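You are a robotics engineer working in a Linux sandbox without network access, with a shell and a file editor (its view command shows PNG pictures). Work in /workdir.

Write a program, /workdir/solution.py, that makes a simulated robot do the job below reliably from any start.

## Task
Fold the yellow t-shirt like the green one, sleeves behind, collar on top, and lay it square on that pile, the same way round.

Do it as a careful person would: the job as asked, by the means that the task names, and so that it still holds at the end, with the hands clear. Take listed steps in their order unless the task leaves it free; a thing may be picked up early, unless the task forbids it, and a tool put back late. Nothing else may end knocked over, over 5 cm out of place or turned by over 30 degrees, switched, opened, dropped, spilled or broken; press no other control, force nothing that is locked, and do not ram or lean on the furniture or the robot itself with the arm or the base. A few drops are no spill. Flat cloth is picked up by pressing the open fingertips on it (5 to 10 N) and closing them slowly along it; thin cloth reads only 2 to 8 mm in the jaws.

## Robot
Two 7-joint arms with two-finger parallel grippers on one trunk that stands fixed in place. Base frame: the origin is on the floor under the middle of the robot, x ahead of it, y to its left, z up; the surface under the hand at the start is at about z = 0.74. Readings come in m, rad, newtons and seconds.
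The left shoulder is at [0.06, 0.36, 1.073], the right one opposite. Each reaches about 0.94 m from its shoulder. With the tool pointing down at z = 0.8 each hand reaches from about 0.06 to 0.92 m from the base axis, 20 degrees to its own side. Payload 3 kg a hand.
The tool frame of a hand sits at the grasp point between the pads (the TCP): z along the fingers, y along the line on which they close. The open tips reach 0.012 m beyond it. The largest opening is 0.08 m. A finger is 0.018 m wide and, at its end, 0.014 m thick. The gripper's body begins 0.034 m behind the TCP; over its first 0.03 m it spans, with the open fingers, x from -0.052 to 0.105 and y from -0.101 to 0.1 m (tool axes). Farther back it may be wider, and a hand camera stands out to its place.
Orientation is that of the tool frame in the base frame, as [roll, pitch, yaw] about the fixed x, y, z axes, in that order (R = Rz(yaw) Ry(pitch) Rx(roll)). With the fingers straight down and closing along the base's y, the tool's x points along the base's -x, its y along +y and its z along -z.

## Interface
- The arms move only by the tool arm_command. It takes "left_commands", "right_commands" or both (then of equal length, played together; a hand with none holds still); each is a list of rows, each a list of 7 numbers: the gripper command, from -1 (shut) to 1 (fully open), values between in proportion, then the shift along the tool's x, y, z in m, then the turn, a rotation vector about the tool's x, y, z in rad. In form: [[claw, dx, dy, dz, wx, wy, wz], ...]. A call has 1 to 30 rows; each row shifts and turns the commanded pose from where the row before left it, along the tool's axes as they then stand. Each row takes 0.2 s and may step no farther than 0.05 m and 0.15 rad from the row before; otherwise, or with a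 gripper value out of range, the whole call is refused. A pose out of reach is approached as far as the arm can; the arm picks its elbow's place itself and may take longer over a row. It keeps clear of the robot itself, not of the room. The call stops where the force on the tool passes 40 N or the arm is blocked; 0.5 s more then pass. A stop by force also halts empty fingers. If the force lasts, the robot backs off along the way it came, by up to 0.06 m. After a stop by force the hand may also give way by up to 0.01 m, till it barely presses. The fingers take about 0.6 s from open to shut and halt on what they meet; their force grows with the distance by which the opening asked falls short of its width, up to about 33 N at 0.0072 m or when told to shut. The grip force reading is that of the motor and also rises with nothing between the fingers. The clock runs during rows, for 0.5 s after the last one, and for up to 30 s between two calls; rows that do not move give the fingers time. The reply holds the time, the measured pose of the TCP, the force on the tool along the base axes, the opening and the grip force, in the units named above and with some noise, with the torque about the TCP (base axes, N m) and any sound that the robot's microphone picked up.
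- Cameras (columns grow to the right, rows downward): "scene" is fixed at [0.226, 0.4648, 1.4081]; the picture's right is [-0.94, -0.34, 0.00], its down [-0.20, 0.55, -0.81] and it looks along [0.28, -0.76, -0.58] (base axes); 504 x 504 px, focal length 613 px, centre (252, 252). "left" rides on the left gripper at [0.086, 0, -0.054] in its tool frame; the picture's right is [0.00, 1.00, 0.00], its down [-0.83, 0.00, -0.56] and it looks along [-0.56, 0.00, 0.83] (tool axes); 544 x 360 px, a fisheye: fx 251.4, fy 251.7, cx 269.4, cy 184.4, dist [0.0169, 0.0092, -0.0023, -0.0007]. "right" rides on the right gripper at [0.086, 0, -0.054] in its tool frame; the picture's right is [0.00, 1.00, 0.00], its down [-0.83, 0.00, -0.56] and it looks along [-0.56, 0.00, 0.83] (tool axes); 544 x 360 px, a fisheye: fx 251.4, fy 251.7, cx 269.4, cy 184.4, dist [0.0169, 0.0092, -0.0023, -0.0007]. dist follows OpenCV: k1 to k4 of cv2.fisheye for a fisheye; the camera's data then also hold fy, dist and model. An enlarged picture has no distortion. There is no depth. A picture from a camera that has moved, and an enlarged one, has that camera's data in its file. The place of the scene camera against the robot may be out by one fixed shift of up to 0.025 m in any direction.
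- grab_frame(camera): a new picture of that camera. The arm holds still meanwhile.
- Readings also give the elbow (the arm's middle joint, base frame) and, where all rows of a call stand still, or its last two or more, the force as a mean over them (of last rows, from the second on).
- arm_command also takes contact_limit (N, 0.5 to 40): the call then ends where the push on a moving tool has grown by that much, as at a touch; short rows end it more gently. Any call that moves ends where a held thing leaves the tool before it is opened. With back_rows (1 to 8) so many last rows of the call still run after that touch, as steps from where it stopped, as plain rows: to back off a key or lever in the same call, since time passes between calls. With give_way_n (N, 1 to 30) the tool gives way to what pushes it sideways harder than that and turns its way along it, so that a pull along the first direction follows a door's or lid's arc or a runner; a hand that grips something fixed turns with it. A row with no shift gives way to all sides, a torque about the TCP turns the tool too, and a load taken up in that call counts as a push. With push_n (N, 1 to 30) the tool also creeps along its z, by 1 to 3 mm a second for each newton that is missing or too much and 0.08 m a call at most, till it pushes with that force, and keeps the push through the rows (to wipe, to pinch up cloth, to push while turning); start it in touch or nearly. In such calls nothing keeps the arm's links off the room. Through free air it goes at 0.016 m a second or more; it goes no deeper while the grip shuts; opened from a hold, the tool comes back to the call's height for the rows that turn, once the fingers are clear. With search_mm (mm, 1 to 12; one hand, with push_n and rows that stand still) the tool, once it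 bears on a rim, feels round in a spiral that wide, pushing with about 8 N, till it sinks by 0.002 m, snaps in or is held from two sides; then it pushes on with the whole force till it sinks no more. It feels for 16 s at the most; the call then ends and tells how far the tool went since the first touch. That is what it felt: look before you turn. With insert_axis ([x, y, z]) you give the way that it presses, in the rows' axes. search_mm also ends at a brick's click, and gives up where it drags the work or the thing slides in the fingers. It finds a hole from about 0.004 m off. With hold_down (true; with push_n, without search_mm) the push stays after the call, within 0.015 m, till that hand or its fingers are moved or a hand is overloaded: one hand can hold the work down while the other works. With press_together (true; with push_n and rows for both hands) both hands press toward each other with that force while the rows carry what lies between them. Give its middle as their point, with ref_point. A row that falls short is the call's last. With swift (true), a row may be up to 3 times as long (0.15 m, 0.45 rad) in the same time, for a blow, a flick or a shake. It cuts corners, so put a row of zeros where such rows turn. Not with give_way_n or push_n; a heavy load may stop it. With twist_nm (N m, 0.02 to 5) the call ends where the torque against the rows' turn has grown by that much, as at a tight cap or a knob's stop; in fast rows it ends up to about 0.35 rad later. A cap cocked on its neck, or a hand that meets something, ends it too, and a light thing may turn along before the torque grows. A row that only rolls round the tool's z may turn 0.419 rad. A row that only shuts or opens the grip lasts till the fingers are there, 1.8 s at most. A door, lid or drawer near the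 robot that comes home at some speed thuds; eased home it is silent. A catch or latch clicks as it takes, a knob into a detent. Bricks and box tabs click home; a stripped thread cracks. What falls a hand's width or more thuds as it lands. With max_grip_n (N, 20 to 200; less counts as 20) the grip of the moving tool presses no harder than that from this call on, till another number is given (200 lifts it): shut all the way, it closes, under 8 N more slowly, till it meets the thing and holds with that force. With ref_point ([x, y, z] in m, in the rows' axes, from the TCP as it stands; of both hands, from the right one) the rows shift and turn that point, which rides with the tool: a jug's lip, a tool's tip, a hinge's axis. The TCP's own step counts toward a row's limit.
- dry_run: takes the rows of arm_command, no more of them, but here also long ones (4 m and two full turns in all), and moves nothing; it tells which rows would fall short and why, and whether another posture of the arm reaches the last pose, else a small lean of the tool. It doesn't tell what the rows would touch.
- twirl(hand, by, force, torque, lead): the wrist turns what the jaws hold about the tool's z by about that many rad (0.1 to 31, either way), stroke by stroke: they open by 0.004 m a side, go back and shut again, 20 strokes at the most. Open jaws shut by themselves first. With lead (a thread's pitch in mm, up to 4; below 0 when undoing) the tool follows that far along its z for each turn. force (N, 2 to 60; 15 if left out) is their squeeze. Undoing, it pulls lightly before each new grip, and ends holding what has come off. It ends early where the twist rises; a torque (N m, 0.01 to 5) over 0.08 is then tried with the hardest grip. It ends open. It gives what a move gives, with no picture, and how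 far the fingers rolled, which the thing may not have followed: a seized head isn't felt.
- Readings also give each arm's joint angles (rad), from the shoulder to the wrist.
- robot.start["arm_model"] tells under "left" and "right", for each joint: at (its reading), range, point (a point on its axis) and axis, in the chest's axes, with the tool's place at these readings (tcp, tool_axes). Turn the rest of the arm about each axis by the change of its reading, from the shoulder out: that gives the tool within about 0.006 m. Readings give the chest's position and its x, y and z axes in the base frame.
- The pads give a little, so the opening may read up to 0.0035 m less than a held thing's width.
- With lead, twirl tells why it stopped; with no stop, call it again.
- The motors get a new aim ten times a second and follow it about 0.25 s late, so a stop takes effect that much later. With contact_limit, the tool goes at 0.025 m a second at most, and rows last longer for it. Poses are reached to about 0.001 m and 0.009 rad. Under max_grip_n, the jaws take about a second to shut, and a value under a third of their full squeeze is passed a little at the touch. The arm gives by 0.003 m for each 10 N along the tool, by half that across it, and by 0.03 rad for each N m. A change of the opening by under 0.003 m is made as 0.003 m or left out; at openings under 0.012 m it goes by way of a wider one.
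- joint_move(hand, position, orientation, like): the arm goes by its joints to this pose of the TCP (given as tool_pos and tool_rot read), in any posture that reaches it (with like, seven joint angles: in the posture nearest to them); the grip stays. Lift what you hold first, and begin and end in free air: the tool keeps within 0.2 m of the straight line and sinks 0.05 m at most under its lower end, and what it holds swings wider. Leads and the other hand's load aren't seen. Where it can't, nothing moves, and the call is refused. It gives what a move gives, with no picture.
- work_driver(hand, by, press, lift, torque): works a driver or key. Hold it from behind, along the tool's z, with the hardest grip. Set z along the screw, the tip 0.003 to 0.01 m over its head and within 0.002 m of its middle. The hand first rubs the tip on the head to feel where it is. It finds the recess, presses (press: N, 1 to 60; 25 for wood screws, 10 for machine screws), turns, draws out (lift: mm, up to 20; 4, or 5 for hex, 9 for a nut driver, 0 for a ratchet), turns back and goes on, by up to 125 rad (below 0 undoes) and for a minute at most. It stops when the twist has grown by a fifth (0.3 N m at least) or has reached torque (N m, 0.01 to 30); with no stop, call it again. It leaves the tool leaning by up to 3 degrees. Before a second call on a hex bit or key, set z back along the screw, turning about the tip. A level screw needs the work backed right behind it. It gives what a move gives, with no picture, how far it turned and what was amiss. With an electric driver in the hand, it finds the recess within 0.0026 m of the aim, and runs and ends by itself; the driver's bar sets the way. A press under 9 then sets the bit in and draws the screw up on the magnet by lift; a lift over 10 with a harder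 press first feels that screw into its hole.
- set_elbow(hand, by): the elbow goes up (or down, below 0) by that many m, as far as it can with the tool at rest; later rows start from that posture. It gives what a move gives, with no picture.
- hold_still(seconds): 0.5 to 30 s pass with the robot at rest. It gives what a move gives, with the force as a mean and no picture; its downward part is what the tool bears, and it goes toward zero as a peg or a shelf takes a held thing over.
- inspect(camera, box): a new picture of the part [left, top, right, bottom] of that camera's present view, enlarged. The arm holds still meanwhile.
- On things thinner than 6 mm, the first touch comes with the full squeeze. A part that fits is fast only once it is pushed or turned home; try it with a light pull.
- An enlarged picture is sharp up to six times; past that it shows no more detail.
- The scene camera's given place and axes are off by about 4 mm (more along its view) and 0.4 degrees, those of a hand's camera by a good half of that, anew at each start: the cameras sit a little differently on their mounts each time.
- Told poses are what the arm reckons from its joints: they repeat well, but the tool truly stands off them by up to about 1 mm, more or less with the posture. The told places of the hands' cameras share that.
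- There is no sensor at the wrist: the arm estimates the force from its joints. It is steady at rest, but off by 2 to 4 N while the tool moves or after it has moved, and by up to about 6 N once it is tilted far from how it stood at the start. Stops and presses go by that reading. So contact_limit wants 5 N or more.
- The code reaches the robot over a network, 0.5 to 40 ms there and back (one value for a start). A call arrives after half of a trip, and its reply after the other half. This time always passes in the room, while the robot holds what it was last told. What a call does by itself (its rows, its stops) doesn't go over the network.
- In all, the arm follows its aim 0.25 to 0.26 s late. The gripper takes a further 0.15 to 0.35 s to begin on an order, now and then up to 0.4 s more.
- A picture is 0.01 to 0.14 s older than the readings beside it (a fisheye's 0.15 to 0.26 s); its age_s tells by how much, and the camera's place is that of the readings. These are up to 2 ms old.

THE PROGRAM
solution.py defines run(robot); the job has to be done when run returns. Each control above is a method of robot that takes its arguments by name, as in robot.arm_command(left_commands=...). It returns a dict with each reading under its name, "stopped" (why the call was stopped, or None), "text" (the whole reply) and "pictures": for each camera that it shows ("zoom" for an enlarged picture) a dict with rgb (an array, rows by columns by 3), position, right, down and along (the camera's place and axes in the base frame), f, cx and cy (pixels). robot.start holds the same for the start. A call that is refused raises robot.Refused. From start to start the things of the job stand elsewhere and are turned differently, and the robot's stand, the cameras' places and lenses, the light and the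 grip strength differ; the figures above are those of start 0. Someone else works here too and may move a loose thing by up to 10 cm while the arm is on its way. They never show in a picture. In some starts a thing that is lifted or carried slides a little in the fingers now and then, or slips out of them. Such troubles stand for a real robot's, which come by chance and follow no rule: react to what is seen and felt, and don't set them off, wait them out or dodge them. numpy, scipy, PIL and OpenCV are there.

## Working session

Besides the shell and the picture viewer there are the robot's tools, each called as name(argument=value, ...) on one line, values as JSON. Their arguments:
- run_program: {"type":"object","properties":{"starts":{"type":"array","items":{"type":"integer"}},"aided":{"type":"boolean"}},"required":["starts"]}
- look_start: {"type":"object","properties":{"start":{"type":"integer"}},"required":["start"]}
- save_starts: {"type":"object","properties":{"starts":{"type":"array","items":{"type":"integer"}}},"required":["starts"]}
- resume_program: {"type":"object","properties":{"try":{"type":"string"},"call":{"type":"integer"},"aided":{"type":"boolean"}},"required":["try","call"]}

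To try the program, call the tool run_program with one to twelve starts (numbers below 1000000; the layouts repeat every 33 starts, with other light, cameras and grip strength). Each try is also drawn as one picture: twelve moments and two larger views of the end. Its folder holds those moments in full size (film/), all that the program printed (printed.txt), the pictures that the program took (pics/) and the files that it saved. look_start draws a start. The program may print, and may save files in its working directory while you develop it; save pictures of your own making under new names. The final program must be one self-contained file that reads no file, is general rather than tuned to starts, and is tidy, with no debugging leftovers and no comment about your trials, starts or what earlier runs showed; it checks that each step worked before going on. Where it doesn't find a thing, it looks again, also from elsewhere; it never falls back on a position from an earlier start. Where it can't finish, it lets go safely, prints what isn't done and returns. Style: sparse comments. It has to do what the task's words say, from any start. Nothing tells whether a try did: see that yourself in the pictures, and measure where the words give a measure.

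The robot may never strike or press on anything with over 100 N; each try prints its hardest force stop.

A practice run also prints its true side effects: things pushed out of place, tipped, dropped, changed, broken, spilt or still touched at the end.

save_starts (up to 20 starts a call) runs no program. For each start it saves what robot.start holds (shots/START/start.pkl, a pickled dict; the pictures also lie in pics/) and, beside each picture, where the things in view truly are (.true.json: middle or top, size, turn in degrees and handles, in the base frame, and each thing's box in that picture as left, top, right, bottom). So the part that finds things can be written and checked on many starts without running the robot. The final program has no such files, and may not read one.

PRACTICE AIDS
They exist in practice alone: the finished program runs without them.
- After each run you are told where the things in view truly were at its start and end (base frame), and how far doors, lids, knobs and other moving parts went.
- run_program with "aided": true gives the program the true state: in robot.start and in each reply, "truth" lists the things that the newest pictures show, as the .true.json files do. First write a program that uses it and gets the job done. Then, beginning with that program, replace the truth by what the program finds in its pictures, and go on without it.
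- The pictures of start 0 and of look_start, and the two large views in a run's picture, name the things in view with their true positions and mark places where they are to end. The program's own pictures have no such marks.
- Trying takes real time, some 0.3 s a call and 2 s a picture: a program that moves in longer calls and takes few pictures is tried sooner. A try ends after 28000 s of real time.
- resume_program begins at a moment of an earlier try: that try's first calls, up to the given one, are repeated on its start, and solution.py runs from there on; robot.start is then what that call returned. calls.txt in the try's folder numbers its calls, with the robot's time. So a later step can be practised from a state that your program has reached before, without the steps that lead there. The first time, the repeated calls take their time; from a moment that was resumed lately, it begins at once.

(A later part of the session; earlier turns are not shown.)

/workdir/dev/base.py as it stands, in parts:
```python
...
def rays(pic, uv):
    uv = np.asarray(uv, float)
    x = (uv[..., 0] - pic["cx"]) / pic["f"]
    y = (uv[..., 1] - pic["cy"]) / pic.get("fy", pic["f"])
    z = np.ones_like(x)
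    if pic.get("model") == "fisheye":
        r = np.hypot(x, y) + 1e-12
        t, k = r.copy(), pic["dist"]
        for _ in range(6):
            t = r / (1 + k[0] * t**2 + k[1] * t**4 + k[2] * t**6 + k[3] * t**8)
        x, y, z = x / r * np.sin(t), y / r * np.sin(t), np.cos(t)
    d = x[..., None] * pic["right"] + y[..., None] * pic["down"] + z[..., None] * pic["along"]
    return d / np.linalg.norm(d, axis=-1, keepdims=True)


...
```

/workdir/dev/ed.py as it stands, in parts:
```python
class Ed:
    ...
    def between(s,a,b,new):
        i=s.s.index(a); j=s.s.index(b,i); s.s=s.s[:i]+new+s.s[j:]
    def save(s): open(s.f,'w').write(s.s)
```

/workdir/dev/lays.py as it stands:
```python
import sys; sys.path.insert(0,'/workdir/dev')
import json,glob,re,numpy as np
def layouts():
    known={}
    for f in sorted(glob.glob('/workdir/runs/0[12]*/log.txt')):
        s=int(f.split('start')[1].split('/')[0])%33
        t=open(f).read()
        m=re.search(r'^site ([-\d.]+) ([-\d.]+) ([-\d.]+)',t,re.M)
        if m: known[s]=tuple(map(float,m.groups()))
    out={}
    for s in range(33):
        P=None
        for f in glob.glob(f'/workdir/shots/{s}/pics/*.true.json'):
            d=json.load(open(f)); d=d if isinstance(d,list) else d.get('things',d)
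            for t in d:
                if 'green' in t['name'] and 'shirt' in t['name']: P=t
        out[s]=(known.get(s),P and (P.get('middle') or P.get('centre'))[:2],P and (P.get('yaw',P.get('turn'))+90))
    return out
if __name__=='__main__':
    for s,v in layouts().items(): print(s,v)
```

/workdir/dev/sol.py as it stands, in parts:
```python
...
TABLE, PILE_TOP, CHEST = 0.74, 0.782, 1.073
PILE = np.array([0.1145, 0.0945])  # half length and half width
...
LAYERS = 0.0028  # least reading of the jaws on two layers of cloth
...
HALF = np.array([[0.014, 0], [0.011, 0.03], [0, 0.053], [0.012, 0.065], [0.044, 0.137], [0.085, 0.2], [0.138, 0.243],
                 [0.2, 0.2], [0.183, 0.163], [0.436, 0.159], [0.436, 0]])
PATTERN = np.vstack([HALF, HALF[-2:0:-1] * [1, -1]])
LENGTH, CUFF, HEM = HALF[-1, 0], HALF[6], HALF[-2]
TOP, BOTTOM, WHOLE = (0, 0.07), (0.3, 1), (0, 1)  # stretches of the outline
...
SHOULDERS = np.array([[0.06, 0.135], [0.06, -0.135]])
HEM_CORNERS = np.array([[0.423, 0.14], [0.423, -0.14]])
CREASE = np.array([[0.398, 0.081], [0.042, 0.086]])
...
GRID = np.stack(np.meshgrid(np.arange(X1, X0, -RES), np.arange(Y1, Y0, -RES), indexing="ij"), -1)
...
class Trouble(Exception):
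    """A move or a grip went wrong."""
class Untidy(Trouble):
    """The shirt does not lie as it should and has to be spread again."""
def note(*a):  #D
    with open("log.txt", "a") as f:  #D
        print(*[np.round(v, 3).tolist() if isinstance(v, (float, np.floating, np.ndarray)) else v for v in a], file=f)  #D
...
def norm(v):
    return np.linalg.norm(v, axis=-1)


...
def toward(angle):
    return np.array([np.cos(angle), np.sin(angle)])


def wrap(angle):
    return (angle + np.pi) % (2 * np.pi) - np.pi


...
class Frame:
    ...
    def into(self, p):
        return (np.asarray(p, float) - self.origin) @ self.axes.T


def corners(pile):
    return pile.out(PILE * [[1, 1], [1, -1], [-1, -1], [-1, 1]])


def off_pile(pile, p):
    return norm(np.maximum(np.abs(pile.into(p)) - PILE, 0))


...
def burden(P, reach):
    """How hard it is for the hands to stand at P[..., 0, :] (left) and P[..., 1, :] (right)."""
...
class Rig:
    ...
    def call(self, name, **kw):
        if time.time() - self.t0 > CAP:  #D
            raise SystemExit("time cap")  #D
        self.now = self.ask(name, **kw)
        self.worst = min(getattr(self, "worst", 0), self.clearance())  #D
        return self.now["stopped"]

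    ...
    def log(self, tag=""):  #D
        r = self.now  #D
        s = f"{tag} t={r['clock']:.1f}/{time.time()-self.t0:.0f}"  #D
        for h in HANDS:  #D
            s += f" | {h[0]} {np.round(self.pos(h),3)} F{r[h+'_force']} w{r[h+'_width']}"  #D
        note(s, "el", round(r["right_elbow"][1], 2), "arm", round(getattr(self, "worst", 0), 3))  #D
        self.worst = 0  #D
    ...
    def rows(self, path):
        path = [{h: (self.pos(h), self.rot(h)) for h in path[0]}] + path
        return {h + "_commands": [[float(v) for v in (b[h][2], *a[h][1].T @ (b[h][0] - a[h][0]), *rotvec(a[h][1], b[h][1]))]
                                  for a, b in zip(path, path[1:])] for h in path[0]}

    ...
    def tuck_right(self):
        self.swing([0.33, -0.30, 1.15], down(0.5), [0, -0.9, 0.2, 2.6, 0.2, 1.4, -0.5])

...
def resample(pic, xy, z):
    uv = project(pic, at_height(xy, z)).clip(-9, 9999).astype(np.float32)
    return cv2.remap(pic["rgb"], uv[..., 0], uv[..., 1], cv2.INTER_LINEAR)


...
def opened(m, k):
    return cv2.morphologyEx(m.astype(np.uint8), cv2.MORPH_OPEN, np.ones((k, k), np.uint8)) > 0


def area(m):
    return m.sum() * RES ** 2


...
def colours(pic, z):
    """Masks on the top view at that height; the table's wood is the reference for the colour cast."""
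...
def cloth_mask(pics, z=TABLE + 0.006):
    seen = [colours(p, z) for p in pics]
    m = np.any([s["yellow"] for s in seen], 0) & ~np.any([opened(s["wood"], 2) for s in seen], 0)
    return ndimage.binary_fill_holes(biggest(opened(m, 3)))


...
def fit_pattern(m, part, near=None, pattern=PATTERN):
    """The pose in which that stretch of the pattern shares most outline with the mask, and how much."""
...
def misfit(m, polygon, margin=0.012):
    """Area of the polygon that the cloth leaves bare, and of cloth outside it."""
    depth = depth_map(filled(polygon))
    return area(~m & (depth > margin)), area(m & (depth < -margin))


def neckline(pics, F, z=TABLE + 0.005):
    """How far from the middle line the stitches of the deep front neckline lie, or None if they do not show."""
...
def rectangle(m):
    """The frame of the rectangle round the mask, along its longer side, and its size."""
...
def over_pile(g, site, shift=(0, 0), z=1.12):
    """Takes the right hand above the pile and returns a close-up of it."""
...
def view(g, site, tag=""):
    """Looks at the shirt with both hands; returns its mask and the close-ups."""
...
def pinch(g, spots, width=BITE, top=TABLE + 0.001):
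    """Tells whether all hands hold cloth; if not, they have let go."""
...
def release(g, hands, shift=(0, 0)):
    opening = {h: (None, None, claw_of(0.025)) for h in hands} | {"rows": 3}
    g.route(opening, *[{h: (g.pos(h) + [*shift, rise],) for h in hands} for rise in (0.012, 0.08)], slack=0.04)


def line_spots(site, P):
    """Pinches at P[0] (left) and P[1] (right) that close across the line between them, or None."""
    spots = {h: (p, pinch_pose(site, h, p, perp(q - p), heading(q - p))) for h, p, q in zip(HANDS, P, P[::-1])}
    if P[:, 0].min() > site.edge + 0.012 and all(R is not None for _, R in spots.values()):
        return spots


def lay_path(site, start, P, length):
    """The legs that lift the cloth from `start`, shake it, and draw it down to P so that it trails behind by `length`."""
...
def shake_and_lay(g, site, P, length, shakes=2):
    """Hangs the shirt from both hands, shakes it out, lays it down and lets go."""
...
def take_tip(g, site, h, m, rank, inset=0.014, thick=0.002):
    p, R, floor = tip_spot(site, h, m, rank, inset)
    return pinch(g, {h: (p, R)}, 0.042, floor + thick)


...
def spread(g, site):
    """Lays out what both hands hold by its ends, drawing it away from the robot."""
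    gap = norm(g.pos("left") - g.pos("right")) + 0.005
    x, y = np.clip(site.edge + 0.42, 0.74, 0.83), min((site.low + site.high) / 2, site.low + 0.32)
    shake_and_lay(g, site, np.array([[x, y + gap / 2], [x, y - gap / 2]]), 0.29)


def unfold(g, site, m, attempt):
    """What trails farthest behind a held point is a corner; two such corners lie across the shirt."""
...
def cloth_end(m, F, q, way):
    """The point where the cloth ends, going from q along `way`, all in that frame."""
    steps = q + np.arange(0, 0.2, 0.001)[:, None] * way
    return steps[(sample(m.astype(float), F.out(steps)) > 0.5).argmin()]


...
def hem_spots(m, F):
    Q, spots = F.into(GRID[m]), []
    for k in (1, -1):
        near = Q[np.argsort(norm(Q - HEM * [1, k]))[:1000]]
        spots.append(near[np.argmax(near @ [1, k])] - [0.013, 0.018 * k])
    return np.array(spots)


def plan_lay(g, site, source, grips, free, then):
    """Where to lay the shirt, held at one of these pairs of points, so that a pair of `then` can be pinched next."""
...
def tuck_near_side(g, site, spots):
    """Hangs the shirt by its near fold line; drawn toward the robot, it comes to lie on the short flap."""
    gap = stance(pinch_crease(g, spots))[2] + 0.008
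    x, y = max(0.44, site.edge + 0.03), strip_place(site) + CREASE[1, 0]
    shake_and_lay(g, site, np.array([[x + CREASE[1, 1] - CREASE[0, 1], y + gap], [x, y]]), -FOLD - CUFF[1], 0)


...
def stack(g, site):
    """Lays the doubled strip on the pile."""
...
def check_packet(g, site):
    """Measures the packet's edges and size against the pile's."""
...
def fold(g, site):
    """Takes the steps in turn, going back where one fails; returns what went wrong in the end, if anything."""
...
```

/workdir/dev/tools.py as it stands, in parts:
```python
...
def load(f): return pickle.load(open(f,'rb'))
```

```bash
cd /workdir; cat > dev/p12.py <<'EOF'
from dev.ed import Ed
e=Ed()
e.rep('''    g.call("arm_command", **{h + "_commands": rows for h in spots}, **press)
''','''    if g.call("arm_command", **{h + "_commands": rows for h in spots}, **press):
        note("   !! nip", g.now["stopped"], [l[:200] for l in g.now["text"].split("\\n") if not l.startswith(("left_", "right_", "chest", "clock", "left joints", "right joints"))])  #D
        g.call("arm_command", **{h + "_commands": rows[-1:] for h in spots})
''')
e.between('def unfold(','    for k in range(4):\n        string_out','''def unfold(g, site, m, way):
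    """What trails farthest behind a held point is a corner; two such corners lie across the shirt.
    Begins at the tip that lies that way, and tells whether the shirt was spread."""
    g.tuck_right()
    if not take_tip(g, site, "left", m, lambda C: C @ way, 0.018, 0.013):
        return False
''')
e.rep('''        if not take_tip(g, site, "left", m, distance):
            return
''','''        if not take_tip(g, site, "left", m, distance):
            return False
''')
e.rep('''            return spread(g, site)
''','''            spread(g, site)
            return True
''')
e.rep('''        m, distance = trail(g, site)
    release(g, ["left"])
''','''        m, distance = trail(g, site)
    release(g, ["left"])
    return False
''')
e.between('def shoulder_spots(','def hem_spots(','''def sag(m, F, t):
    """How far the cloth's shoulder lies inside the pattern's, at this distance from the middle line."""
    return cloth_end(m, F, [0.1, t], [-1, 0])[0] - np.interp(abs(t), HALF[2:7, 1], HALF[2:7, 0])


def shoulder_spots(m, F, widest):
    """On each shoulder, the outermost point up to which it lies flat."""
    out = [next((t for t in k * np.arange(widest, 0.1, -0.015) if sag(m, F, t) < 0.012), k * 0.09) for k in (1, -1)]
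    return np.array([cloth_end(m, F, [0.1, t], [-1, 0]) + [0.014, 0] for t in out])


''')
e.between('def plan_lay(','# ---------------------------------------------------------------- tucking','''def plan_lay(g, site, source, kept, front):
    """Where to lay the shirt, held at these two of its points: face up if that can be, and in reach for the next pinch."""
    free, others = (0, SHOULDERS) if kept[0, 0] > LENGTH / 2 else (LENGTH, HEM_CORNERS)
    trail = free - kept[0, 0]
    origins = np.stack(np.meshgrid(np.arange(0.3, 0.95, 0.02), np.arange(-0.3, 0.5, 0.02)), -1).reshape(-1, 1, 2)
    options = []
    for face_up in (True, False):
        held = kept * [1, 1 if face_up == front else -1]
        for angle in np.radians(np.arange(0, 360, 10)):
            axes = Frame([0, 0], angle).axes
            start, end, cloth, ends, crease = (origins + q @ axes for q in (held + [1.1 * trail, 0], held, PATTERN, others, CREASE))
            again = np.minimum(burden(ends, 0.79), burden(ends[:, ::-1], 0.79))
            cost = (burden(start, 0.87) + burden(end, 0.86) + (2 * burden(crease, 0.79) + 0.3 * again if face_up else 2 * again + 1)
                    + 10 * (site.edge + 0.05 - (crease if face_up else ends)[..., 0].min(1)).clip(0)
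                    + 5 * (site.edge + 0.02 - end[..., 0].min(1)).clip(0) + 0.5 * (site.edge - cloth[..., 0].min(1)).clip(0)
                    + 5 * (site.low + 0.03 - cloth[..., 1].min(1)).clip(0) + 5 * (cloth[..., 1].max(1) - site.high + 0.03).clip(0))
            k = cost.argmin()
            options.append((cost[k], end[k], -trail * np.sign(held[0, 1]), angle, face_up))
    options.sort(key=lambda option: option[0])
    best = next((option for option in options[:14] if g.possible(*sum(lay_path(site, source, *option[1:3]), []))), options[0])
    note("  plan", best[0], best[1], best[2], np.degrees(best[3]), best[4])  #D
    return best[1:]


def hold_and_lay(g, site, F, Q, front):
    """Shakes the shirt out by the shoulders or by the hem at Q; returns its new heading and whether it is face up."""
    by_hem = Q[0, 0] > LENGTH / 2
    Q = min(Q, Q[::-1], key=lambda order: burden(F.out(order), 0.79))
    spots = line_spots(site, F.out(Q))
    if spots is None:
        return None
    gap = norm(Q[0] - Q[1])
    gap += np.clip(2 * HEM_CORNERS[0, 1] - gap, 0.004, 0.02) if by_hem else 0.004
    kept = np.c_[(HEM_CORNERS if by_hem else SHOULDERS)[:, 0], np.sign(Q[:, 1]) * gap / 2]
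    P, length, angle, face_up = plan_lay(g, site, F.out(Q), kept, front)
    if not pinch(g, spots):
        return F.angle, front
    shake_and_lay(g, site, P, length)
    return angle, face_up


def flatten(g, site, tries):
    """Gets the shirt flat and face up; returns the pinches on its near fold line."""
    laid, fanned, holds = None, False, []
    for attempt in tries:
        m, pics = view(g, site, "flat")
        top, top_fit = fit_pattern(m, TOP, laid and laid[0])
        angle = top.angle if top_fit > 0.6 or not (laid or fanned) else laid[0] if laid else np.pi
        hem, hem_fit = fit_pattern(m, BOTTOM, angle)
        neck = neckline(pics, top)
        front = neck is not None or TOP in holds and laid[1] and (top_fit < 0.6 or holds[-1] == TOP)
        off = top.into(hem.out([LENGTH, 0])) - [LENGTH, 0]
        hem_open = hem_fit > 0.42 and abs(wrap(hem.angle - angle)) < 0.4 and area(m) > 0.095
        aligned = hem_open and abs(wrap(hem.angle - top.angle)) < 0.15 and (np.abs(off) < [0.05, 0.04]).all()
        # A collar that has hung free cannot be turned in, though the sleeves may be.
        top_open = top_fit > (0.4 if aligned and holds[-1:] == [BOTTOM] else 0.53)
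        smooth = max(abs(sag(m, top, t)) for t in (0.07, 0.085, 0.1)) < 0.01 and misfit(m, top.out(PATTERN))[0] < 0.015
        note("fit top", top_fit, top.origin, np.degrees(top.angle), "hem", hem_fit, np.degrees(hem.angle), "off", off, "area", area(m), "bare/stray", 1e4 * np.array(misfit(m, top.out(PATTERN))).round(4), "front", front, "smooth", smooth)  #D
        if aligned and top_open and smooth and neck is not None and top.axis[1] > 0:
            spots = line_spots(site, np.array([hem.out(CREASE[0]), top.out(CREASE[1] + [0, neck])]))
            if spots:
                return spots
        grips = [(TOP, top, shoulder_spots(m, top, 0.135 if front else 0.12))] * int(top_open)
        if hem_open:
            grips.insert(0 if holds[-1:] == [TOP] else 1, (BOTTOM, hem, hem_spots(m, hem)))
        for part, F, Q in grips if len(holds) < 6 else []:
            note("  hold", part, Q)  #D
            laid = hold_and_lay(g, site, F, Q, front)
            if laid:
                fanned, holds = False, holds + [part]
                break
        else:
            # A corner that has hung free lies nearest to the robot.
            laid, fanned, holds = None, unfold(g, site, m, toward(3.5 if fanned else 2.1 * attempt - 0.1)), []
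    raise Trouble("the shirt would not lie flat")


''')
e.rep('''    for layers in (2 * LAYERS, 2 * LAYERS, LAYERS):''','''    for _ in range(3):''')
e.rep('''> layers:''','''> LAYERS:''')
e.save()
EOF
python3 -m dev.p12; cat > dev/t12.py <<'EOF'
import sys; sys.path.insert(0,'/workdir/dev')
import sol; from sol import *
from lays import layouts
sol.note=lambda *a:None
class G:
    def possible(s,*a): return True
class S: pass
for s,(k,P,yaw) in layouts().items():
    if not k or s not in (0,1,3,8,9,13,14,15,18,22,26,28,31,32): continue
    site=S(); site.edge,site.wall,site.high=k; site.low=corners(Frame(P,np.radians(yaw)))[:,1].max()+0.012
    print(s,k,round(site.low,2))
    for name,kept in (('sh near',np.array([[0.06,0.137],[0.06,-0.137]])),('hem near',np.array([[0.423,-0.14],[0.423,0.14]]))):
        for front in (True,False):
            sol.note=lambda *a:print('    ',name,front,[np.round(v,2).tolist() for v in a[1:]])
            plan_lay(G(),site,np.array([[0.45,0.05],[0.63,-0.15]]),kept,front)
EOF
python3 dev/t12.py
```

```text
0 (0.238, -0.536, 0.456) -0.21Traceback (most recent call last):
  File "/workdir/dev/t12.py", line 15, in <module>
    plan_lay(G(),site,np.array([[0.45,0.05],[0.63,-0.15]]),kept,front)
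    ~~~~~~~~^^^^^^^^^^^^^^^^^^^^^^^^^^^^^^^^^^^^^^^^^^^^^^^^^^^^^^^^^^
  File "/workdir/dev/sol.py", line 969, in plan_lay
    note("  plan", best[0], best[1], best[2], np.degrees(best[3]), best[4])  #D
    ~~~~^^^^^^^^^^^^^^^^^^^^^^^^^^^^^^^^^^^^^^^^^^^^^^^^^^^^^^^^^^^^^^^^^^^
  File "/workdir/dev/t12.py", line 14, in <lambda>
    sol.note=lambda *a:print('    ',name,front,[np.round(v,2).tolist() for v in a[1:]])
                                                ~~~~~~~~^^^^^
    return _wrapfunc(a, 'round', decimals=decimals, out=out)
    return _wrapit(obj, method, *args, **kwds)
    result = getattr(arr, method)(*args, **kwds)
numpy._core._exceptions._UFuncOutputCastingError: Cannot cast ufunc 'multiply' output from dtype('float64') to dtype('bool') with casting rule 'same_kind'
```

```bash
cd /workdir; sed -i 's/np.round(v,2).tolist()/np.round(np.array(v,float),2).tolist()/' dev/t12.py; python3 dev/t12.py
```

```text
0 (0.238, -0.536, 0.456) -0.21
     sh near True [0.22, [[0.38, 0.19], [0.42, -0.08]], -0.38, 10.0, 1.0]
     sh near False [0.06, [[0.83, 0.03], [0.62, -0.14]], 0.38, 130.0, 1.0]
     hem near True [0.11, [[0.51, 0.34], [0.33, 0.12]], -0.42, 140.0, 1.0]
     hem near False [0.16, [[0.45, 0.29], [0.72, 0.19]], 0.42, 70.0, 1.0]
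1 (0.428, -0.624, 0.372) -0.28
     sh near True [0.78, [[0.44, -0.22], [0.71, -0.26]], -0.38, 80.0, 1.0]
     sh near False [0.16, [[0.81, -0.06], [0.55, -0.15]], 0.38, 110.0, 1.0]
     hem near True [0.43, [[0.7, 0.34], [0.43, 0.29]], -0.42, 100.0, 1.0]
     hem near False [0.37, [[0.5, 0.18], [0.77, 0.13]], 0.42, 80.0, 1.0]
3 (0.236, -0.53, 0.462) -0.19
     sh near True [0.3, [[0.38, 0.21], [0.42, -0.06]], -0.38, 10.0, 1.0]
     sh near False [0.06, [[0.83, 0.05], [0.62, -0.12]], 0.38, 130.0, 1.0]
     hem near True [0.11, [[0.51, 0.34], [0.33, 0.12]], -0.42, 140.0, 1.0]
     hem near False [0.2, [[0.43, 0.31], [0.7, 0.21]], 0.42, 70.0, 1.0]
8 (0.436, -0.534, 0.46) -0.25
     sh near True [1.02, [[0.44, -0.22], [0.71, -0.26]], -0.38, 80.0, 1.0]
     sh near False [0.14, [[0.85, 0.02], [0.61, -0.12]], 0.38, 120.0, 1.0]
     hem near True [0.32, [[0.72, 0.4], [0.45, 0.35]], -0.42, 100.0, 1.0]
     hem near False [0.57, [[0.5, 0.18], [0.77, 0.13]], 0.42, 80.0, 1.0]
9 (0.288, -0.58, 0.41) -0.21
     sh near True [0.22, [[0.38, 0.19], [0.42, -0.08]], -0.38, 10.0, 1.0]
     sh near False [0.06, [[0.83, 0.03], [0.62, -0.14]], 0.38, 130.0, 1.0]
     hem near True [0.11, [[0.51, 0.34], [0.33, 0.12]], -0.42, 140.0, 1.0]
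     hem near False [0.17, [[0.61, 0.3], [0.79, 0.08]], 0.42, 40.0, 1.0]
14 (0.428, -0.532, 0.46) -0.22
     sh near True [1.08, [[0.84, 0.2], [0.84, -0.08]], 0.38, 180.0, 0.0]
     sh near False [0.12, [[0.87, 0.07], [0.66, -0.1]], 0.38, 130.0, 1.0]
     hem near True [0.28, [[0.72, 0.4], [0.45, 0.35]], -0.42, 100.0, 1.0]
     hem near False [0.65, [[0.83, 0.23], [0.88, -0.04]], 0.42, 10.0, 1.0]
18 (0.522, -0.612, 0.394) -0.26
     sh near True [1.67, [[0.88, 0.16], [0.88, -0.12]], 0.38, 180.0, 0.0]
     sh near False [0.48, [[0.84, -0.02], [0.57, -0.06]], 0.38, 100.0, 1.0]
     hem near True [1.33, [[0.78, 0.4], [0.51, 0.35]], -0.42, 100.0, 1.0]
     hem near False [1.32, [[0.58, 0.2], [0.85, 0.15]], 0.42, 80.0, 1.0]
22 (0.238, -0.58, 0.41) -0.24
     sh near True [0.13, [[0.38, 0.15], [0.42, -0.12]], -0.38, 10.0, 1.0]
     sh near False [0.06, [[0.83, 0.03], [0.62, -0.14]], 0.38, 130.0, 1.0]
     hem near True [0.11, [[0.51, 0.34], [0.33, 0.12]], -0.42, 140.0, 1.0]
     hem near False [0.13, [[0.53, 0.26], [0.77, 0.12]], 0.42, 60.0, 1.0]
26 (0.282, -0.624, 0.362) -0.32
     sh near True [0.08, [[0.36, 0.11], [0.4, -0.16]], -0.38, 10.0, 1.0]
     sh near False [0.06, [[0.85, 0.01], [0.64, -0.16]], 0.38, 130.0, 1.0]
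     hem near True [0.11, [[0.46, 0.27], [0.32, 0.03]], -0.42, 150.0, 1.0]
     hem near False [0.11, [[0.6, 0.19], [0.82, 0.01]], 0.42, 50.0, 1.0]
32 (0.382, -0.612, 0.368) -0.31
     sh near True [0.36, [[0.4, -0.18], [0.67, -0.22]], -0.38, 80.0, 1.0]
     sh near False [0.06, [[0.85, 0.03], [0.64, -0.14]], 0.38, 130.0, 1.0]
     hem near True [0.2, [[0.68, 0.32], [0.41, 0.27]], -0.42, 100.0, 1.0]
     hem near False [0.18, [[0.51, 0.21], [0.78, 0.11]], 0.42, 70.0, 1.0]
```

```bash
cd /workdir; cat dev/rigid2.py; cat dev/xv.py
```

```text
def run(robot):
    global TABLE, view, neckline, plan_lay, check_hold, pinch, PILE_TOP, nip, pinch_crease
    g = Rig(robot)
    site = Site(g)
    find_pile(g, site)
    st = {}
    TABLE, PILE_TOP = 0.82, 0.862
    check_hold = lambda *a: None
    pinch_pose.__defaults__ = (BITE, TABLE)
    def view(g, site, tag=""):
        x, y = site.shirt
        y = np.clip(y, site.wall + 0.38, 0.25)
        g.hurry({h: ([np.clip(x, 0.48, 0.62), y + SIDE[h] * 0.17, 1.17], outward(h), 1.0) for h in HANDS})
        g.untwist()
        return filled(st["F"].out(st["pat"])), []
    def neckline(pics, F, z=0):
        return 0.0 if st["front"] and not st.get("turned") else None
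    real_plan = plan_lay
    def plan_lay(g, site, source, grips, free, then):
        P, length, angle, held = r = real_plan(g, site, source, grips, free, then)
        st["F"] = Frame(P[0] - held[0] @ Frame([0, 0], angle).axes, angle)
        st["front"] = True if free == 0 else st["front"] == (held[0, 1] * grips[0][0, 1] > 0)
        st["turned"] = free != 0
        st["pat"] = np.c_[PATTERN[:, 0].clip(0.055), PATTERN[:, 1]] if free else PATTERN
        return r
    def pinch(g, spots, width=BITE, top=0):
        top = TABLE + 0.002
        g.hurry({h: ([*p, top + 0.12], R, -0.1) for h, (p, R) in spots.items()})
        g.route({h: ([*p, top + 0.014],) for h, (p, R) in spots.items()}, slack=0.03)
        g.log("  pinch")
        return True
    def pinch_crease(g, spots):
        pinch(g, spots)
        return np.array([g.pos(h)[:2] for h in HANDS])
    x, y = np.clip(site.edge + 0.42, 0.74, 0.83), min((site.low + site.high) / 2, site.low + 0.32)
    for k, front in ((-1, False),):
        try:
            site.shirt = np.array([0.5, 0.1])
            g.hurry({h: ([0.5, y + SIDE[h] * 0.23, 0.9], outward(h), 1.0) for h in HANDS})
            spread(g, site)
            F = Frame([0, 0], k * 0.72)
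            pat = np.vstack([HALF[:10], HALF[6:0:-1] * [1, -1]]) * [1, k]
            F = Frame(np.array([x, y]) - F.out(np.array([[0.436, 0.159 * k], [0.138, -0.243 * k]])).mean(0), F.angle)
            st.update(F=F, pat=pat, front=front, turned=False)
            spots = flatten(g, site, range(5))
            tuck_near_side(g, site, spots)
            st.update(F=Frame([max(0.44, site.edge + 0.03) + FOLD, strip_place(site)], np.pi / 2), pat=folded(1))
            tuck_far_side(g, site)
            st.update(pat=folded(1, -1))
            if front:
                continue
            def nip(g, spots, width, top):
                pinch(g, spots)
                g.now["left_width"] = g.now["right_width"] = 0.007
            real, site.pile = site.pile, Frame(pile_goal(site), site.pile.angle)
            F, P = take_middle(g, site)
            lift_strip(g, site, F, P)
            TABLE, PILE_TOP = 0.74, 0.79
            g.route(*laying(site.pile), speed=0.2, slack=0.03)
            g.log("legs")
            note(g.now["left_joint angles"], g.now["right_joint angles"])
            release(g, HANDS, -0.032 * site.pile.axis)
            g.hurry({"left": (g.pos("left") + [0.05, 0.25, 0.2],), "right": (g.pos("right") + [0.08, 0.04, 0.15],)})
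            over_pile(g, site, z=1.2)
        except Trouble as e:
            note("TROUBLE", e)
            let_go(g, site)
    g.log("end")
"""final-step montage: xv.py run..."""
from dev.tools import *
import sys,re
ims=[];lab=[];W=480
for r in sys.argv[1:]:
    fs=sorted(glob.glob(f'runs/{r}/v*.pkl'))
    k=max(i for i,f in enumerate(fs) if 'strip_rz' in f)
    for f in fs[k+1:]:
        p=load(f)
        if 'pile_r.' in f or 'turned' in f: continue
        if 'pile_rz' in f:
            t=[t for t in p['truth'] if 'green' in t['name']] or [t for t in p['truth'] if 'yellow' in t['name']]
            c=np.array(t[0]['centre'][:2]); a=np.radians(t[0].get('yaw',-90)+90)
            s,u=np.meshgrid(np.linspace(0.17,-0.17,W),np.linspace(0.17,-0.17,W),indexing='ij')
            xy=c+s[...,None]*[np.cos(a),np.sin(a)]+u[...,None]*[-np.sin(a),np.cos(a)]
            uv=project(p,np.dstack([xy,np.full_like(s,0.797)])).astype(np.float32)
            im=cv2.remap(p['rgb'],uv[...,0],uv[...,1],cv2.INTER_LINEAR)[...,::-1].copy()
            k=W/0.34
            if 'yaw' in t[0]: cv2.rectangle(im,(int(W/2-0.0945*k),int(W/2-0.1145*k)),(int(W/2+0.0945*k),int(W/2+0.1145*k)),(255,0,0),1)
            ims.append(im)
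        else:
            im=p['rgb']; n=max(im.shape); c=np.zeros((n,n,3),np.uint8); c[:im.shape[0],:im.shape[1]]=im
            ims.append(cv2.resize(c[...,::-1],(W,W),interpolation=cv2.INTER_AREA))
        lab.append(f[5:-4])
cv2.imwrite('dev/m1.png',mont(ims,4,W,lab))
```

```bash
cd /workdir; python3 - <<'EOF'
s=open('dev/rigid2.py').read()
i=s.index('    def plan_lay'); j=s.index('    def pinch(')
s=s[:i]+'''    def plan_lay(g, site, source, kept, front):
        P, length, angle, up = r = real_plan(g, site, source, kept, front)
        held = kept * [1, 1 if up == front else -1]
        st["F"] = Frame(P[0] - held[0] @ Frame([0, 0], angle).axes, angle)
        st["front"] = up
        bad = st["script"].pop(0) if st["script"] else ""
        st["turned"] = bad == "flop"
        st["pat"] = np.c_[PATTERN[:, 0].clip(0.055), PATTERN[:, 1]] if bad == "flop" else PATTERN
        if bad == "curl":
            st["pat"] = np.c_[PATTERN[:, 0] + 0.014 * ((PATTERN[:, 1] > 0.06) & (PATTERN[:, 0] < 0.1)), PATTERN[:, 1]]
        return r
'''+s[j:]
s=s.replace("for k, front in ((-1, False),):","for k, front, script in ((1, True, []), (-1, False, []), (1, False, ['flop', 'curl'])):")
s=s.replace("front=front, turned=False)","front=front, turned=False, script=script); note('=====', k, front, script)")
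s=s.replace("""            tuck_near_side(g, site, spots)
""","""            tuck_near_side(g, site, spots)
            continue
""").replace("range(5)","range(6)")
open('dev/rigid3.py','w').write(s)
EOF
cat dev/sol.py dev/rigid3.py > solution.py; python3 dev/fake.py 0 023 2>&1 | grep -v -e swing -e laid -e hung | head -60
```

```text
Traceback (most recent call last):
  File "/workdir/dev/fake.py", line 43, in <module>
    M['run'](Fake(int(sys.argv[1]),sorted(glob.glob(f'/workdir/runs/{sys.argv[2]}_start{sys.argv[1]}/v*.pkl'))))
    ~~~~~~~~^^^^^^^^^^^^^^^^^^^^^^^^^^^^^^^^^^^^^^^^^^^^^^^^^^^^^^^^^^^^^^^^^^^^^^^^^^^^^^^^^^^^^^^^^^^^^^^^^^^^
  File "/workdir/solution.py", line 1326, in run
    site = Site(g)
  File "/workdir/solution.py", line 633, in __init__
    seen = [colours(g.picture(h, tag="site"), TABLE) for h in HANDS]
                    ~~~~~~~~~^^^^^^^^^^^^^^^
  File "/workdir/solution.py", line 414, in picture
    r = self.ask("grab_frame", camera=h)  #D
  File "/workdir/solution.py", line 260, in ask
    return getattr(self.robot, name)(**kw)
           ~~~~~~~~~~~~~~~~~~~~~~~~~^^^^^^
  File "/workdir/dev/fake.py", line 38, in grab_frame
    return s._pic(camera,'_'+camera[0])
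           ~~~~~~^^^^^^^^^^^^^^^^^^^^^^
  File "/workdir/dev/fake.py", line 35, in _pic
    return dict(s.st,pictures={name:pickle.load(open(c[0],'rb'))})
                                                     ~^^^
IndexError: list index out of range
```

```bash
cd /workdir; ls runs | grep -E '^0(2[3-9]|30)' | tr '\n' ' '; python3 dev/fake.py 32 030 2>&1 | grep -v -e swing -e laid -e hung -e '^flat' | cut -c1-140 | head -70
```

```text
023_start10 023_start2 023_start25 023_start3 023_start4 023_start5 023_start6 023_start9 024_start0 024_start1 024_start14 024_start18 024_start25 024_start5 024_start8 024_start9 025_start0 025_start1 025_start12 025_start14 025_start25 025_start3 025_start7 025_start8 026_start0 026_start1 026_start12 026_start2 026_start3 026_start5 026_start7 026_start9 027_start9 028_start9 029_start9 030_start0 030_start1 030_start14 030_start20 030_start22 030_start26 030_start28 030_start31 030_start32 030_start8 site 0.386 -0.626 0.364 [0.598, -0.473] [0.612, -0.217]
pile [0.592, -0.45] 24.369 wall -0.634 0.10599999874830246 []
===== 1 True []
fit top 0.863 [0.561, -0.142] 41.051 hem 0.366 4.652 off [-0.147, -0.042] area 0.109 bare/stray [310.0, 0.0] front True smooth False
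 hold (0, 0.07) [[0.057, 0.135], [0.057, -0.135]]
 plan 0.379 [[0.396, -0.177], [0.665, -0.225]] -0.376 80.0 True
 pinch t=17.4/1 | l [ 0.516 -0.003 0.836] w0.036000000000000004 | r [ 0.693 -0.207 0.836] w0.036000000000000004 el -0.31 arm -0.437
fit top 0.873 [0.52, -0.261] 79.957 hem 0.88 80.168 off [0.002, 0.0] area 0.148 bare/stray [0.0, 0.0] front True smooth True
 pinch t=31.2/2 | l [0.51 0.147 0.836] w0.036000000000000004 | r [ 0.443 -0.205 0.836] w0.036000000000000004 el -0.33 arm -0.487
===== -1 False []
fit top 0.874 [0.562, 0.174] -41.12 hem 0.365 -4.611 off [-0.171, 0.075] area 0.11 bare/stray [308.0, 0.0] front False smooth False
 hold (0, 0.07) [[0.05, 0.12], [0.051, -0.12]]
 plan 0.068 [[0.815, -0.016], [0.628, -0.172]] 0.376 130.0 True
 pinch t=52.6/3 | l [0.678 0.232 0.836] w0.036000000000000004 | r [0.521 0.05 0.836] w0.036000000000000004 el -0.23 arm -0.44
fit top 0.878 [0.761, -0.14] 130.138 hem 0.863 129.868 off [0.001, -0.001] area 0.148 bare/stray [0.0, 0.0] front True smooth True
 pinch t=65.8/3 | l [0.442 0.114 0.836] w0.036000000000000004 | r [ 0.668 -0.164 0.836] w0.036000000000000004 el -0.32 arm -0.447
===== 1 False ['flop', 'curl']
fit top 0.863 [0.561, -0.142] 41.051 hem 0.366 4.652 off [-0.147, -0.042] area 0.109 bare/stray [310.0, 0.0] front False smooth False
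 hold (0, 0.07) [[0.051, 0.12], [0.05, -0.12]]
 plan 0.068 [[0.815, -0.016], [0.628, -0.172]] 0.376 130.0 True
 pinch t=87.4/4 | l [ 0.521 -0.018 0.836] w0.036000000000000004 | r [ 0.678 -0.2 0.836] w0.036000000000000004 el -0.29 arm -0.434
fit top 0.317 [0.804, -0.052] 140.395 hem 0.863 129.882 off [-0.029, 0.017] area 0.138 bare/stray [190.0, 125.0] front True smooth False
 hold (0.3, 1) [[0.422, 0.141], [0.422, -0.141]]
 pinch t=103.0/5 | l [0.599 0.276 0.836] w0.036000000000000004 | r [ 0.33 -0.3 1.15] w0.08 el -0.35 arm -0.466
length 0.622
 pinch t=113.6/5 | l [0.546 0.304 0.789] w0.036000000000000004 | r [ 0.649 -0.295 0.836] w0.036000000000000004 el -0.34 arm -0.467
fit top 0.317 [0.804, -0.052] 140.453 hem 0.089 -156.604 off [-0.182, 0.244] area 0.138 bare/stray [190.0, 126.0] front False smooth False
 pinch t=128.2/5 | l [0.404 0.065 0.836] w0.036000000000000004 | r [ 0.33 -0.3 1.15] w0.08 el -0.35 arm -0.466
length 0.622
 pinch t=138.4/6 | l [0.546 0.304 0.789] w0.036000000000000004 | r [ 0.649 -0.295 0.836] w0.036000000000000004 el -0.34 arm -0.467
fit top 0.317 [0.804, -0.052] 140.453 hem 0.089 -156.604 off [-0.182, 0.244] area 0.138 bare/stray [190.0, 126.0] front False smooth False
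 pinch t=153.0/6 | l [0.404 0.065 0.836] w0.036000000000000004 | r [ 0.33 -0.3 1.15] w0.08 el -0.35 arm -0.466
length 0.622
 pinch t=163.2/6 | l [0.546 0.304 0.789] w0.036000000000000004 | r [ 0.649 -0.295 0.836] w0.036000000000000004 el -0.34 arm -0.467
fit top 0.317 [0.804, -0.052] 140.453 hem 0.089 -156.604 off [-0.182, 0.244] area 0.138 bare/stray [190.0, 126.0] front False smooth False
 pinch t=177.8/7 | l [0.404 0.065 0.836] w0.036000000000000004 | r [ 0.33 -0.3 1.15] w0.08 el -0.35 arm -0.466
length 0.622
 pinch t=188.0/7 | l [0.546 0.304 0.789] w0.036000000000000004 | r [ 0.649 -0.295 0.836] w0.036000000000000004 el -0.34 arm -0.467
fit top 0.317 [0.804, -0.052] 140.453 hem 0.089 -156.604 off [-0.182, 0.244] area 0.138 bare/stray [190.0, 126.0] front False smooth False
 pinch t=202.6/8 | l [0.404 0.065 0.836] w0.036000000000000004 | r [ 0.33 -0.3 1.15] w0.08 el -0.35 arm -0.466
length 0.622
 pinch t=212.8/8 | l [0.546 0.304 0.789] w0.036000000000000004 | r [ 0.649 -0.295 0.836] w0.036000000000000004 el -0.34 arm -0.467
TROUBLE the shirt would not lie flat
end t=232.8/8 | l [0.5 0.22 1.12] w0.04 | r [ 0.33 -0.3 1.15] w0.04 el -0.35 arm -0.471
```

```bash
cd /workdir; cat > dev/p13.py <<'EOF'
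from dev.ed import Ed
e=Ed()
e.between('            start, end, cloth, ends, crease =','            k = cost.argmin()','''            parts = held + [1.1 * trail, 0], held, held - [0.3 * trail, 0], PATTERN, others, CREASE
            start, end, ahead, cloth, ends, crease = (origins + q @ axes for q in parts)
            again = np.minimum(burden(ends, 0.79), burden(ends[:, ::-1], 0.79)) + 10 * overhang(ends, 0.04)
            then = 2 * burden(crease, 0.79) + 10 * overhang(crease, 0.05) + 0.3 * again if face_up else 2 * again + 1
            cost = (burden(start, 0.87) + burden(end, 0.86) + then + 5 * overhang(end, 0.02) + 0.5 * overhang(cloth, 0)
                    + 30 * (0.04 - off_pile(site.pile, ahead).min(1)).clip(0)
                    + 5 * (site.low + 0.03 - cloth[..., 1].min(1)).clip(0) + 5 * (cloth[..., 1].max(1) - site.high + 0.03).clip(0))
''')
e.rep('''    options = []
    for face_up in (True, False):''','''    options = []

    def overhang(P, margin):
        return (site.edge + margin - P[..., 0].min(1)).clip(0)
    for face_up in (True, False):''')
e.save()
EOF
python3 -m dev.p13; sed -i "s/site.low=corners/site.pile=Frame(P,np.radians(yaw)); site.low=corners/" dev/t12.py; python3 dev/t12.py;  cat dev/sol.py dev/rigid3.py > solution.py; python3 dev/fake.py 32 030 2>&1 | grep -e ==== -e plan -e TROUBLE -e length
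```

```text
0 (0.238, -0.536, 0.456) -0.21
     sh near True [0.22, [[0.38, 0.19], [0.42, -0.08]], -0.38, 10.0, 1.0]
     sh near False [0.06, [[0.83, 0.03], [0.62, -0.14]], 0.38, 130.0, 1.0]
     hem near True [0.11, [[0.51, 0.34], [0.33, 0.12]], -0.42, 140.0, 1.0]
     hem near False [0.16, [[0.45, 0.29], [0.72, 0.19]], 0.42, 70.0, 1.0]
1 (0.428, -0.624, 0.372) -0.28
     sh near True [0.95, [[0.44, 0.11], [0.48, -0.16]], -0.38, 10.0, 1.0]
     sh near False [0.25, [[0.8, -0.06], [0.53, -0.1]], 0.38, 100.0, 1.0]
     hem near True [0.43, [[0.7, 0.34], [0.43, 0.29]], -0.42, 100.0, 1.0]
     hem near False [0.46, [[0.5, 0.18], [0.77, 0.13]], 0.42, 80.0, 1.0]
3 (0.236, -0.53, 0.462) -0.19
     sh near True [0.3, [[0.38, 0.21], [0.42, -0.06]], -0.38, 10.0, 1.0]
     sh near False [0.06, [[0.83, 0.05], [0.62, -0.12]], 0.38, 130.0, 1.0]
     hem near True [0.11, [[0.51, 0.34], [0.33, 0.12]], -0.42, 140.0, 1.0]
     hem near False [0.2, [[0.43, 0.31], [0.7, 0.21]], 0.42, 70.0, 1.0]
8 (0.436, -0.534, 0.46) -0.25
     sh near True [1.07, [[0.84, 0.18], [0.84, -0.1]], 0.38, 180.0, 0.0]
     sh near False [0.26, [[0.85, 0.02], [0.59, -0.07]], 0.38, 110.0, 1.0]
     hem near True [0.32, [[0.72, 0.4], [0.45, 0.35]], -0.42, 100.0, 1.0]
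     hem near False [0.59, [[0.83, 0.21], [0.88, -0.06]], 0.42, 10.0, 1.0]
9 (0.288, -0.58, 0.41) -0.21
     sh near True [0.22, [[0.38, 0.19], [0.42, -0.08]], -0.38, 10.0, 1.0]
     sh near False [0.06, [[0.83, 0.03], [0.62, -0.14]], 0.38, 130.0, 1.0]
     hem near True [0.11, [[0.51, 0.34], [0.33, 0.12]], -0.42, 140.0, 1.0]
     hem near False [0.17, [[0.61, 0.3], [0.79, 0.08]], 0.42, 40.0, 1.0]
14 (0.428, -0.532, 0.46) -0.22
     sh near True [1.07, [[0.84, 0.2], [0.84, -0.08]], 0.38, 180.0, 0.0]
     sh near False [0.23, [[0.85, 0.02], [0.59, -0.07]], 0.38, 110.0, 1.0]
     hem near True [0.28, [[0.72, 0.4], [0.45, 0.35]], -0.42, 100.0, 1.0]
     hem near False [0.65, [[0.83, 0.23], [0.88, -0.04]], 0.42, 10.0, 1.0]
18 (0.522, -0.612, 0.394) -0.26
     sh near True [2.02, [[0.88, 0.16], [0.88, -0.12]], 0.38, 180.0, 0.0]
     sh near False [0.64, [[0.84, -0.02], [0.57, -0.06]], 0.38, 100.0, 1.0]
     hem near True [1.33, [[0.78, 0.4], [0.51, 0.35]], -0.42, 100.0, 1.0]
     hem near False [1.46, [[0.58, 0.2], [0.85, 0.15]], 0.42, 80.0, 1.0]
22 (0.238, -0.58, 0.41) -0.24
     sh near True [0.13, [[0.38, 0.15], [0.42, -0.12]], -0.38, 10.0, 1.0]
     sh near False [0.06, [[0.83, 0.03], [0.62, -0.14]], 0.38, 130.0, 1.0]
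     hem near True [0.11, [[0.51, 0.34], [0.33, 0.12]], -0.42, 140.0, 1.0]
     hem near False [0.13, [[0.53, 0.26], [0.77, 0.12]], 0.42, 60.0, 1.0]
26 (0.282, -0.624, 0.362) -0.32
     sh near True [0.08, [[0.36, 0.11], [0.4, -0.16]], -0.38, 10.0, 1.0]
     sh near False [0.06, [[0.85, 0.01], [0.64, -0.16]], 0.38, 130.0, 1.0]
     hem near True [0.11, [[0.46, 0.27], [0.32, 0.03]], -0.42, 150.0, 1.0]
     hem near False [0.11, [[0.6, 0.19], [0.82, 0.01]], 0.42, 50.0, 1.0]
32 (0.382, -0.612, 0.368) -0.31
     sh near True [0.36, [[0.44, 0.09], [0.48, -0.18]], -0.38, 10.0, 1.0]
     sh near False [0.12, [[0.85, 0.03], [0.64, -0.14]], 0.38, 130.0, 1.0]
     hem near True [0.2, [[0.68, 0.32], [0.41, 0.27]], -0.42, 100.0, 1.0]
     hem near False [0.18, [[0.77, 0.2], [0.87, -0.07]], 0.42, 20.0, 1.0]
===== 1 True []
 plan 0.403 [[0.435, 0.085], [0.483, -0.184]] -0.376 10.0 True
===== -1 False []
 plan 0.136 [[0.836, -0.007], [0.624, -0.129]] 0.376 120.0 True
===== 1 False ['flop', 'curl']
 plan 0.136 [[0.836, -0.007], [0.624, -0.129]] 0.376 120.0 True
 plan 0.224 [[0.688, 0.321], [0.405, 0.272]] -0.423 100.0 True
```

```bash
cd /workdir; cat > dev/p14.py <<'EOF'
from dev.ed import Ed
e=Ed()
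e.between('def check_packet(','def fold(','''def check_packet(g, site):
    """Measures the packet's edges and size against the pile's, and how far anything but the collar sticks out of it."""
    pic = over_pile(g, site, z=1.2)
    m = cloth_mask([pic], PILE_TOP + 0.014)
    if area(m) < 0.02:
        raise Untidy("the shirt is not on the pile")
    Q = site.pile.into(GRID[m])
    edges = np.array([Q.max(0), -Q.min(0)]) - PILE
    lo, hi = np.percentile(Q, [10, 90], axis=0)
    sticking = (edges + PILE - [hi, -lo] - (hi - lo) / 8).flat[1:].max()
    bare = misfit(m, corners(site.pile), 0.025)[0]
    green = area(opened(colours(pic, PILE_TOP)["green"], 3))
    note("packet edges", edges.T, "size", edges.sum(0), "sticking", sticking, "bare/green", 1e4 * bare, 1e4 * green)  #D
    if max(np.abs(edges).max(), np.abs(edges.sum(0)).max()) > 0.023 or sticking > 0.015 or bare > 0.001 or green > 0.009:
        raise Untidy("the shirt does not lie square on the pile")


''')
e.save()
EOF
python3 -m dev.p14; grep -l '^packet' runs/*/log.txt; cat > dev/t13.py <<'EOF'
import sys,glob,pickle,re; sys.path.insert(0,'/workdir/dev')
import sol; from sol import *
class S: pass
ims=[]
for f in sorted(glob.glob('runs/*/log.txt')):
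    t=open(f).read()
    if 'packet' not in t: continue
    d=f[:-8]; fs=sorted(glob.glob(d+'/v*.pkl')); k=max(i for i,f in enumerate(fs) if 'upper' in f)
    pic=pickle.load(open([f for f in fs[k:] if 'pile_rz' in f][0],'rb'))
    m=re.findall(r'^pile \[([-\d.]+), ([-\d.]+)\] ([-\d.]+) wall',t[:t.index('packet')],re.M)[-1]
    site=S(); site.pile=Frame([float(m[0]),float(m[1])],np.radians(float(m[2])))
    sol.over_pile=lambda *a,**k:pic
    sol.note=lambda *a:print(d,*[np.round(v,3).tolist() if not isinstance(v,str) else v for v in a])
    try: check_packet(None,site)
    except Untidy as e: print('   ',e)
    s,u=np.meshgrid(np.linspace(0.16,-0.16,400),np.linspace(0.16,-0.16,400),indexing='ij')
    im=resample(pic,site.pile.out(np.stack([s,u],-1)),0.796)[...,::-1].copy(); k=400/0.32
    cv2.rectangle(im,(int(200-0.0945*k),int(200-0.1145*k)),(int(200+0.0945*k),int(200+0.1145*k)),(255,0,0),1)
    cv2.putText(im,d[5:],(3,14),0,0.5,(0,0,255),2); ims.append(im)
while len(ims)%4: ims.append(np.zeros_like(ims[0]))
cv2.imwrite('dev/m1.png',np.vstack([np.hstack(ims[k:k+4]) for k in range(0,len(ims),4)]))
EOF
python3 dev/t13.py
```

```text
runs/009_start25/log.txt
runs/013_start25/log.txt
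runs/023_start2/log.txt
runs/023_start5/log.txt
runs/023_start6/log.txt
runs/026_start1/log.txt
runs/026_start12/log.txt
runs/026_start2/log.txt
runs/026_start3/log.txt
runs/026_start5/log.txt
runs/026_start7/log.txt
runs/026_start9/log.txt
runs/027_start9/log.txt
runs/029_start9/log.txt
runs/031_start46/log.txtTraceback (most recent call last):
  File "/workdir/dev/t13.py", line 8, in <module>
    d=f[:-8]; fs=sorted(glob.glob(d+'/v*.pkl')); k=max(i for i,f in enumerate(fs) if 'upper' in f)
                                                   ~~~^^^^^^^^^^^^^^^^^^^^^^^^^^^^^^^^^^^^^^^^^^^^
ValueError: max() iterable argument is empty
```

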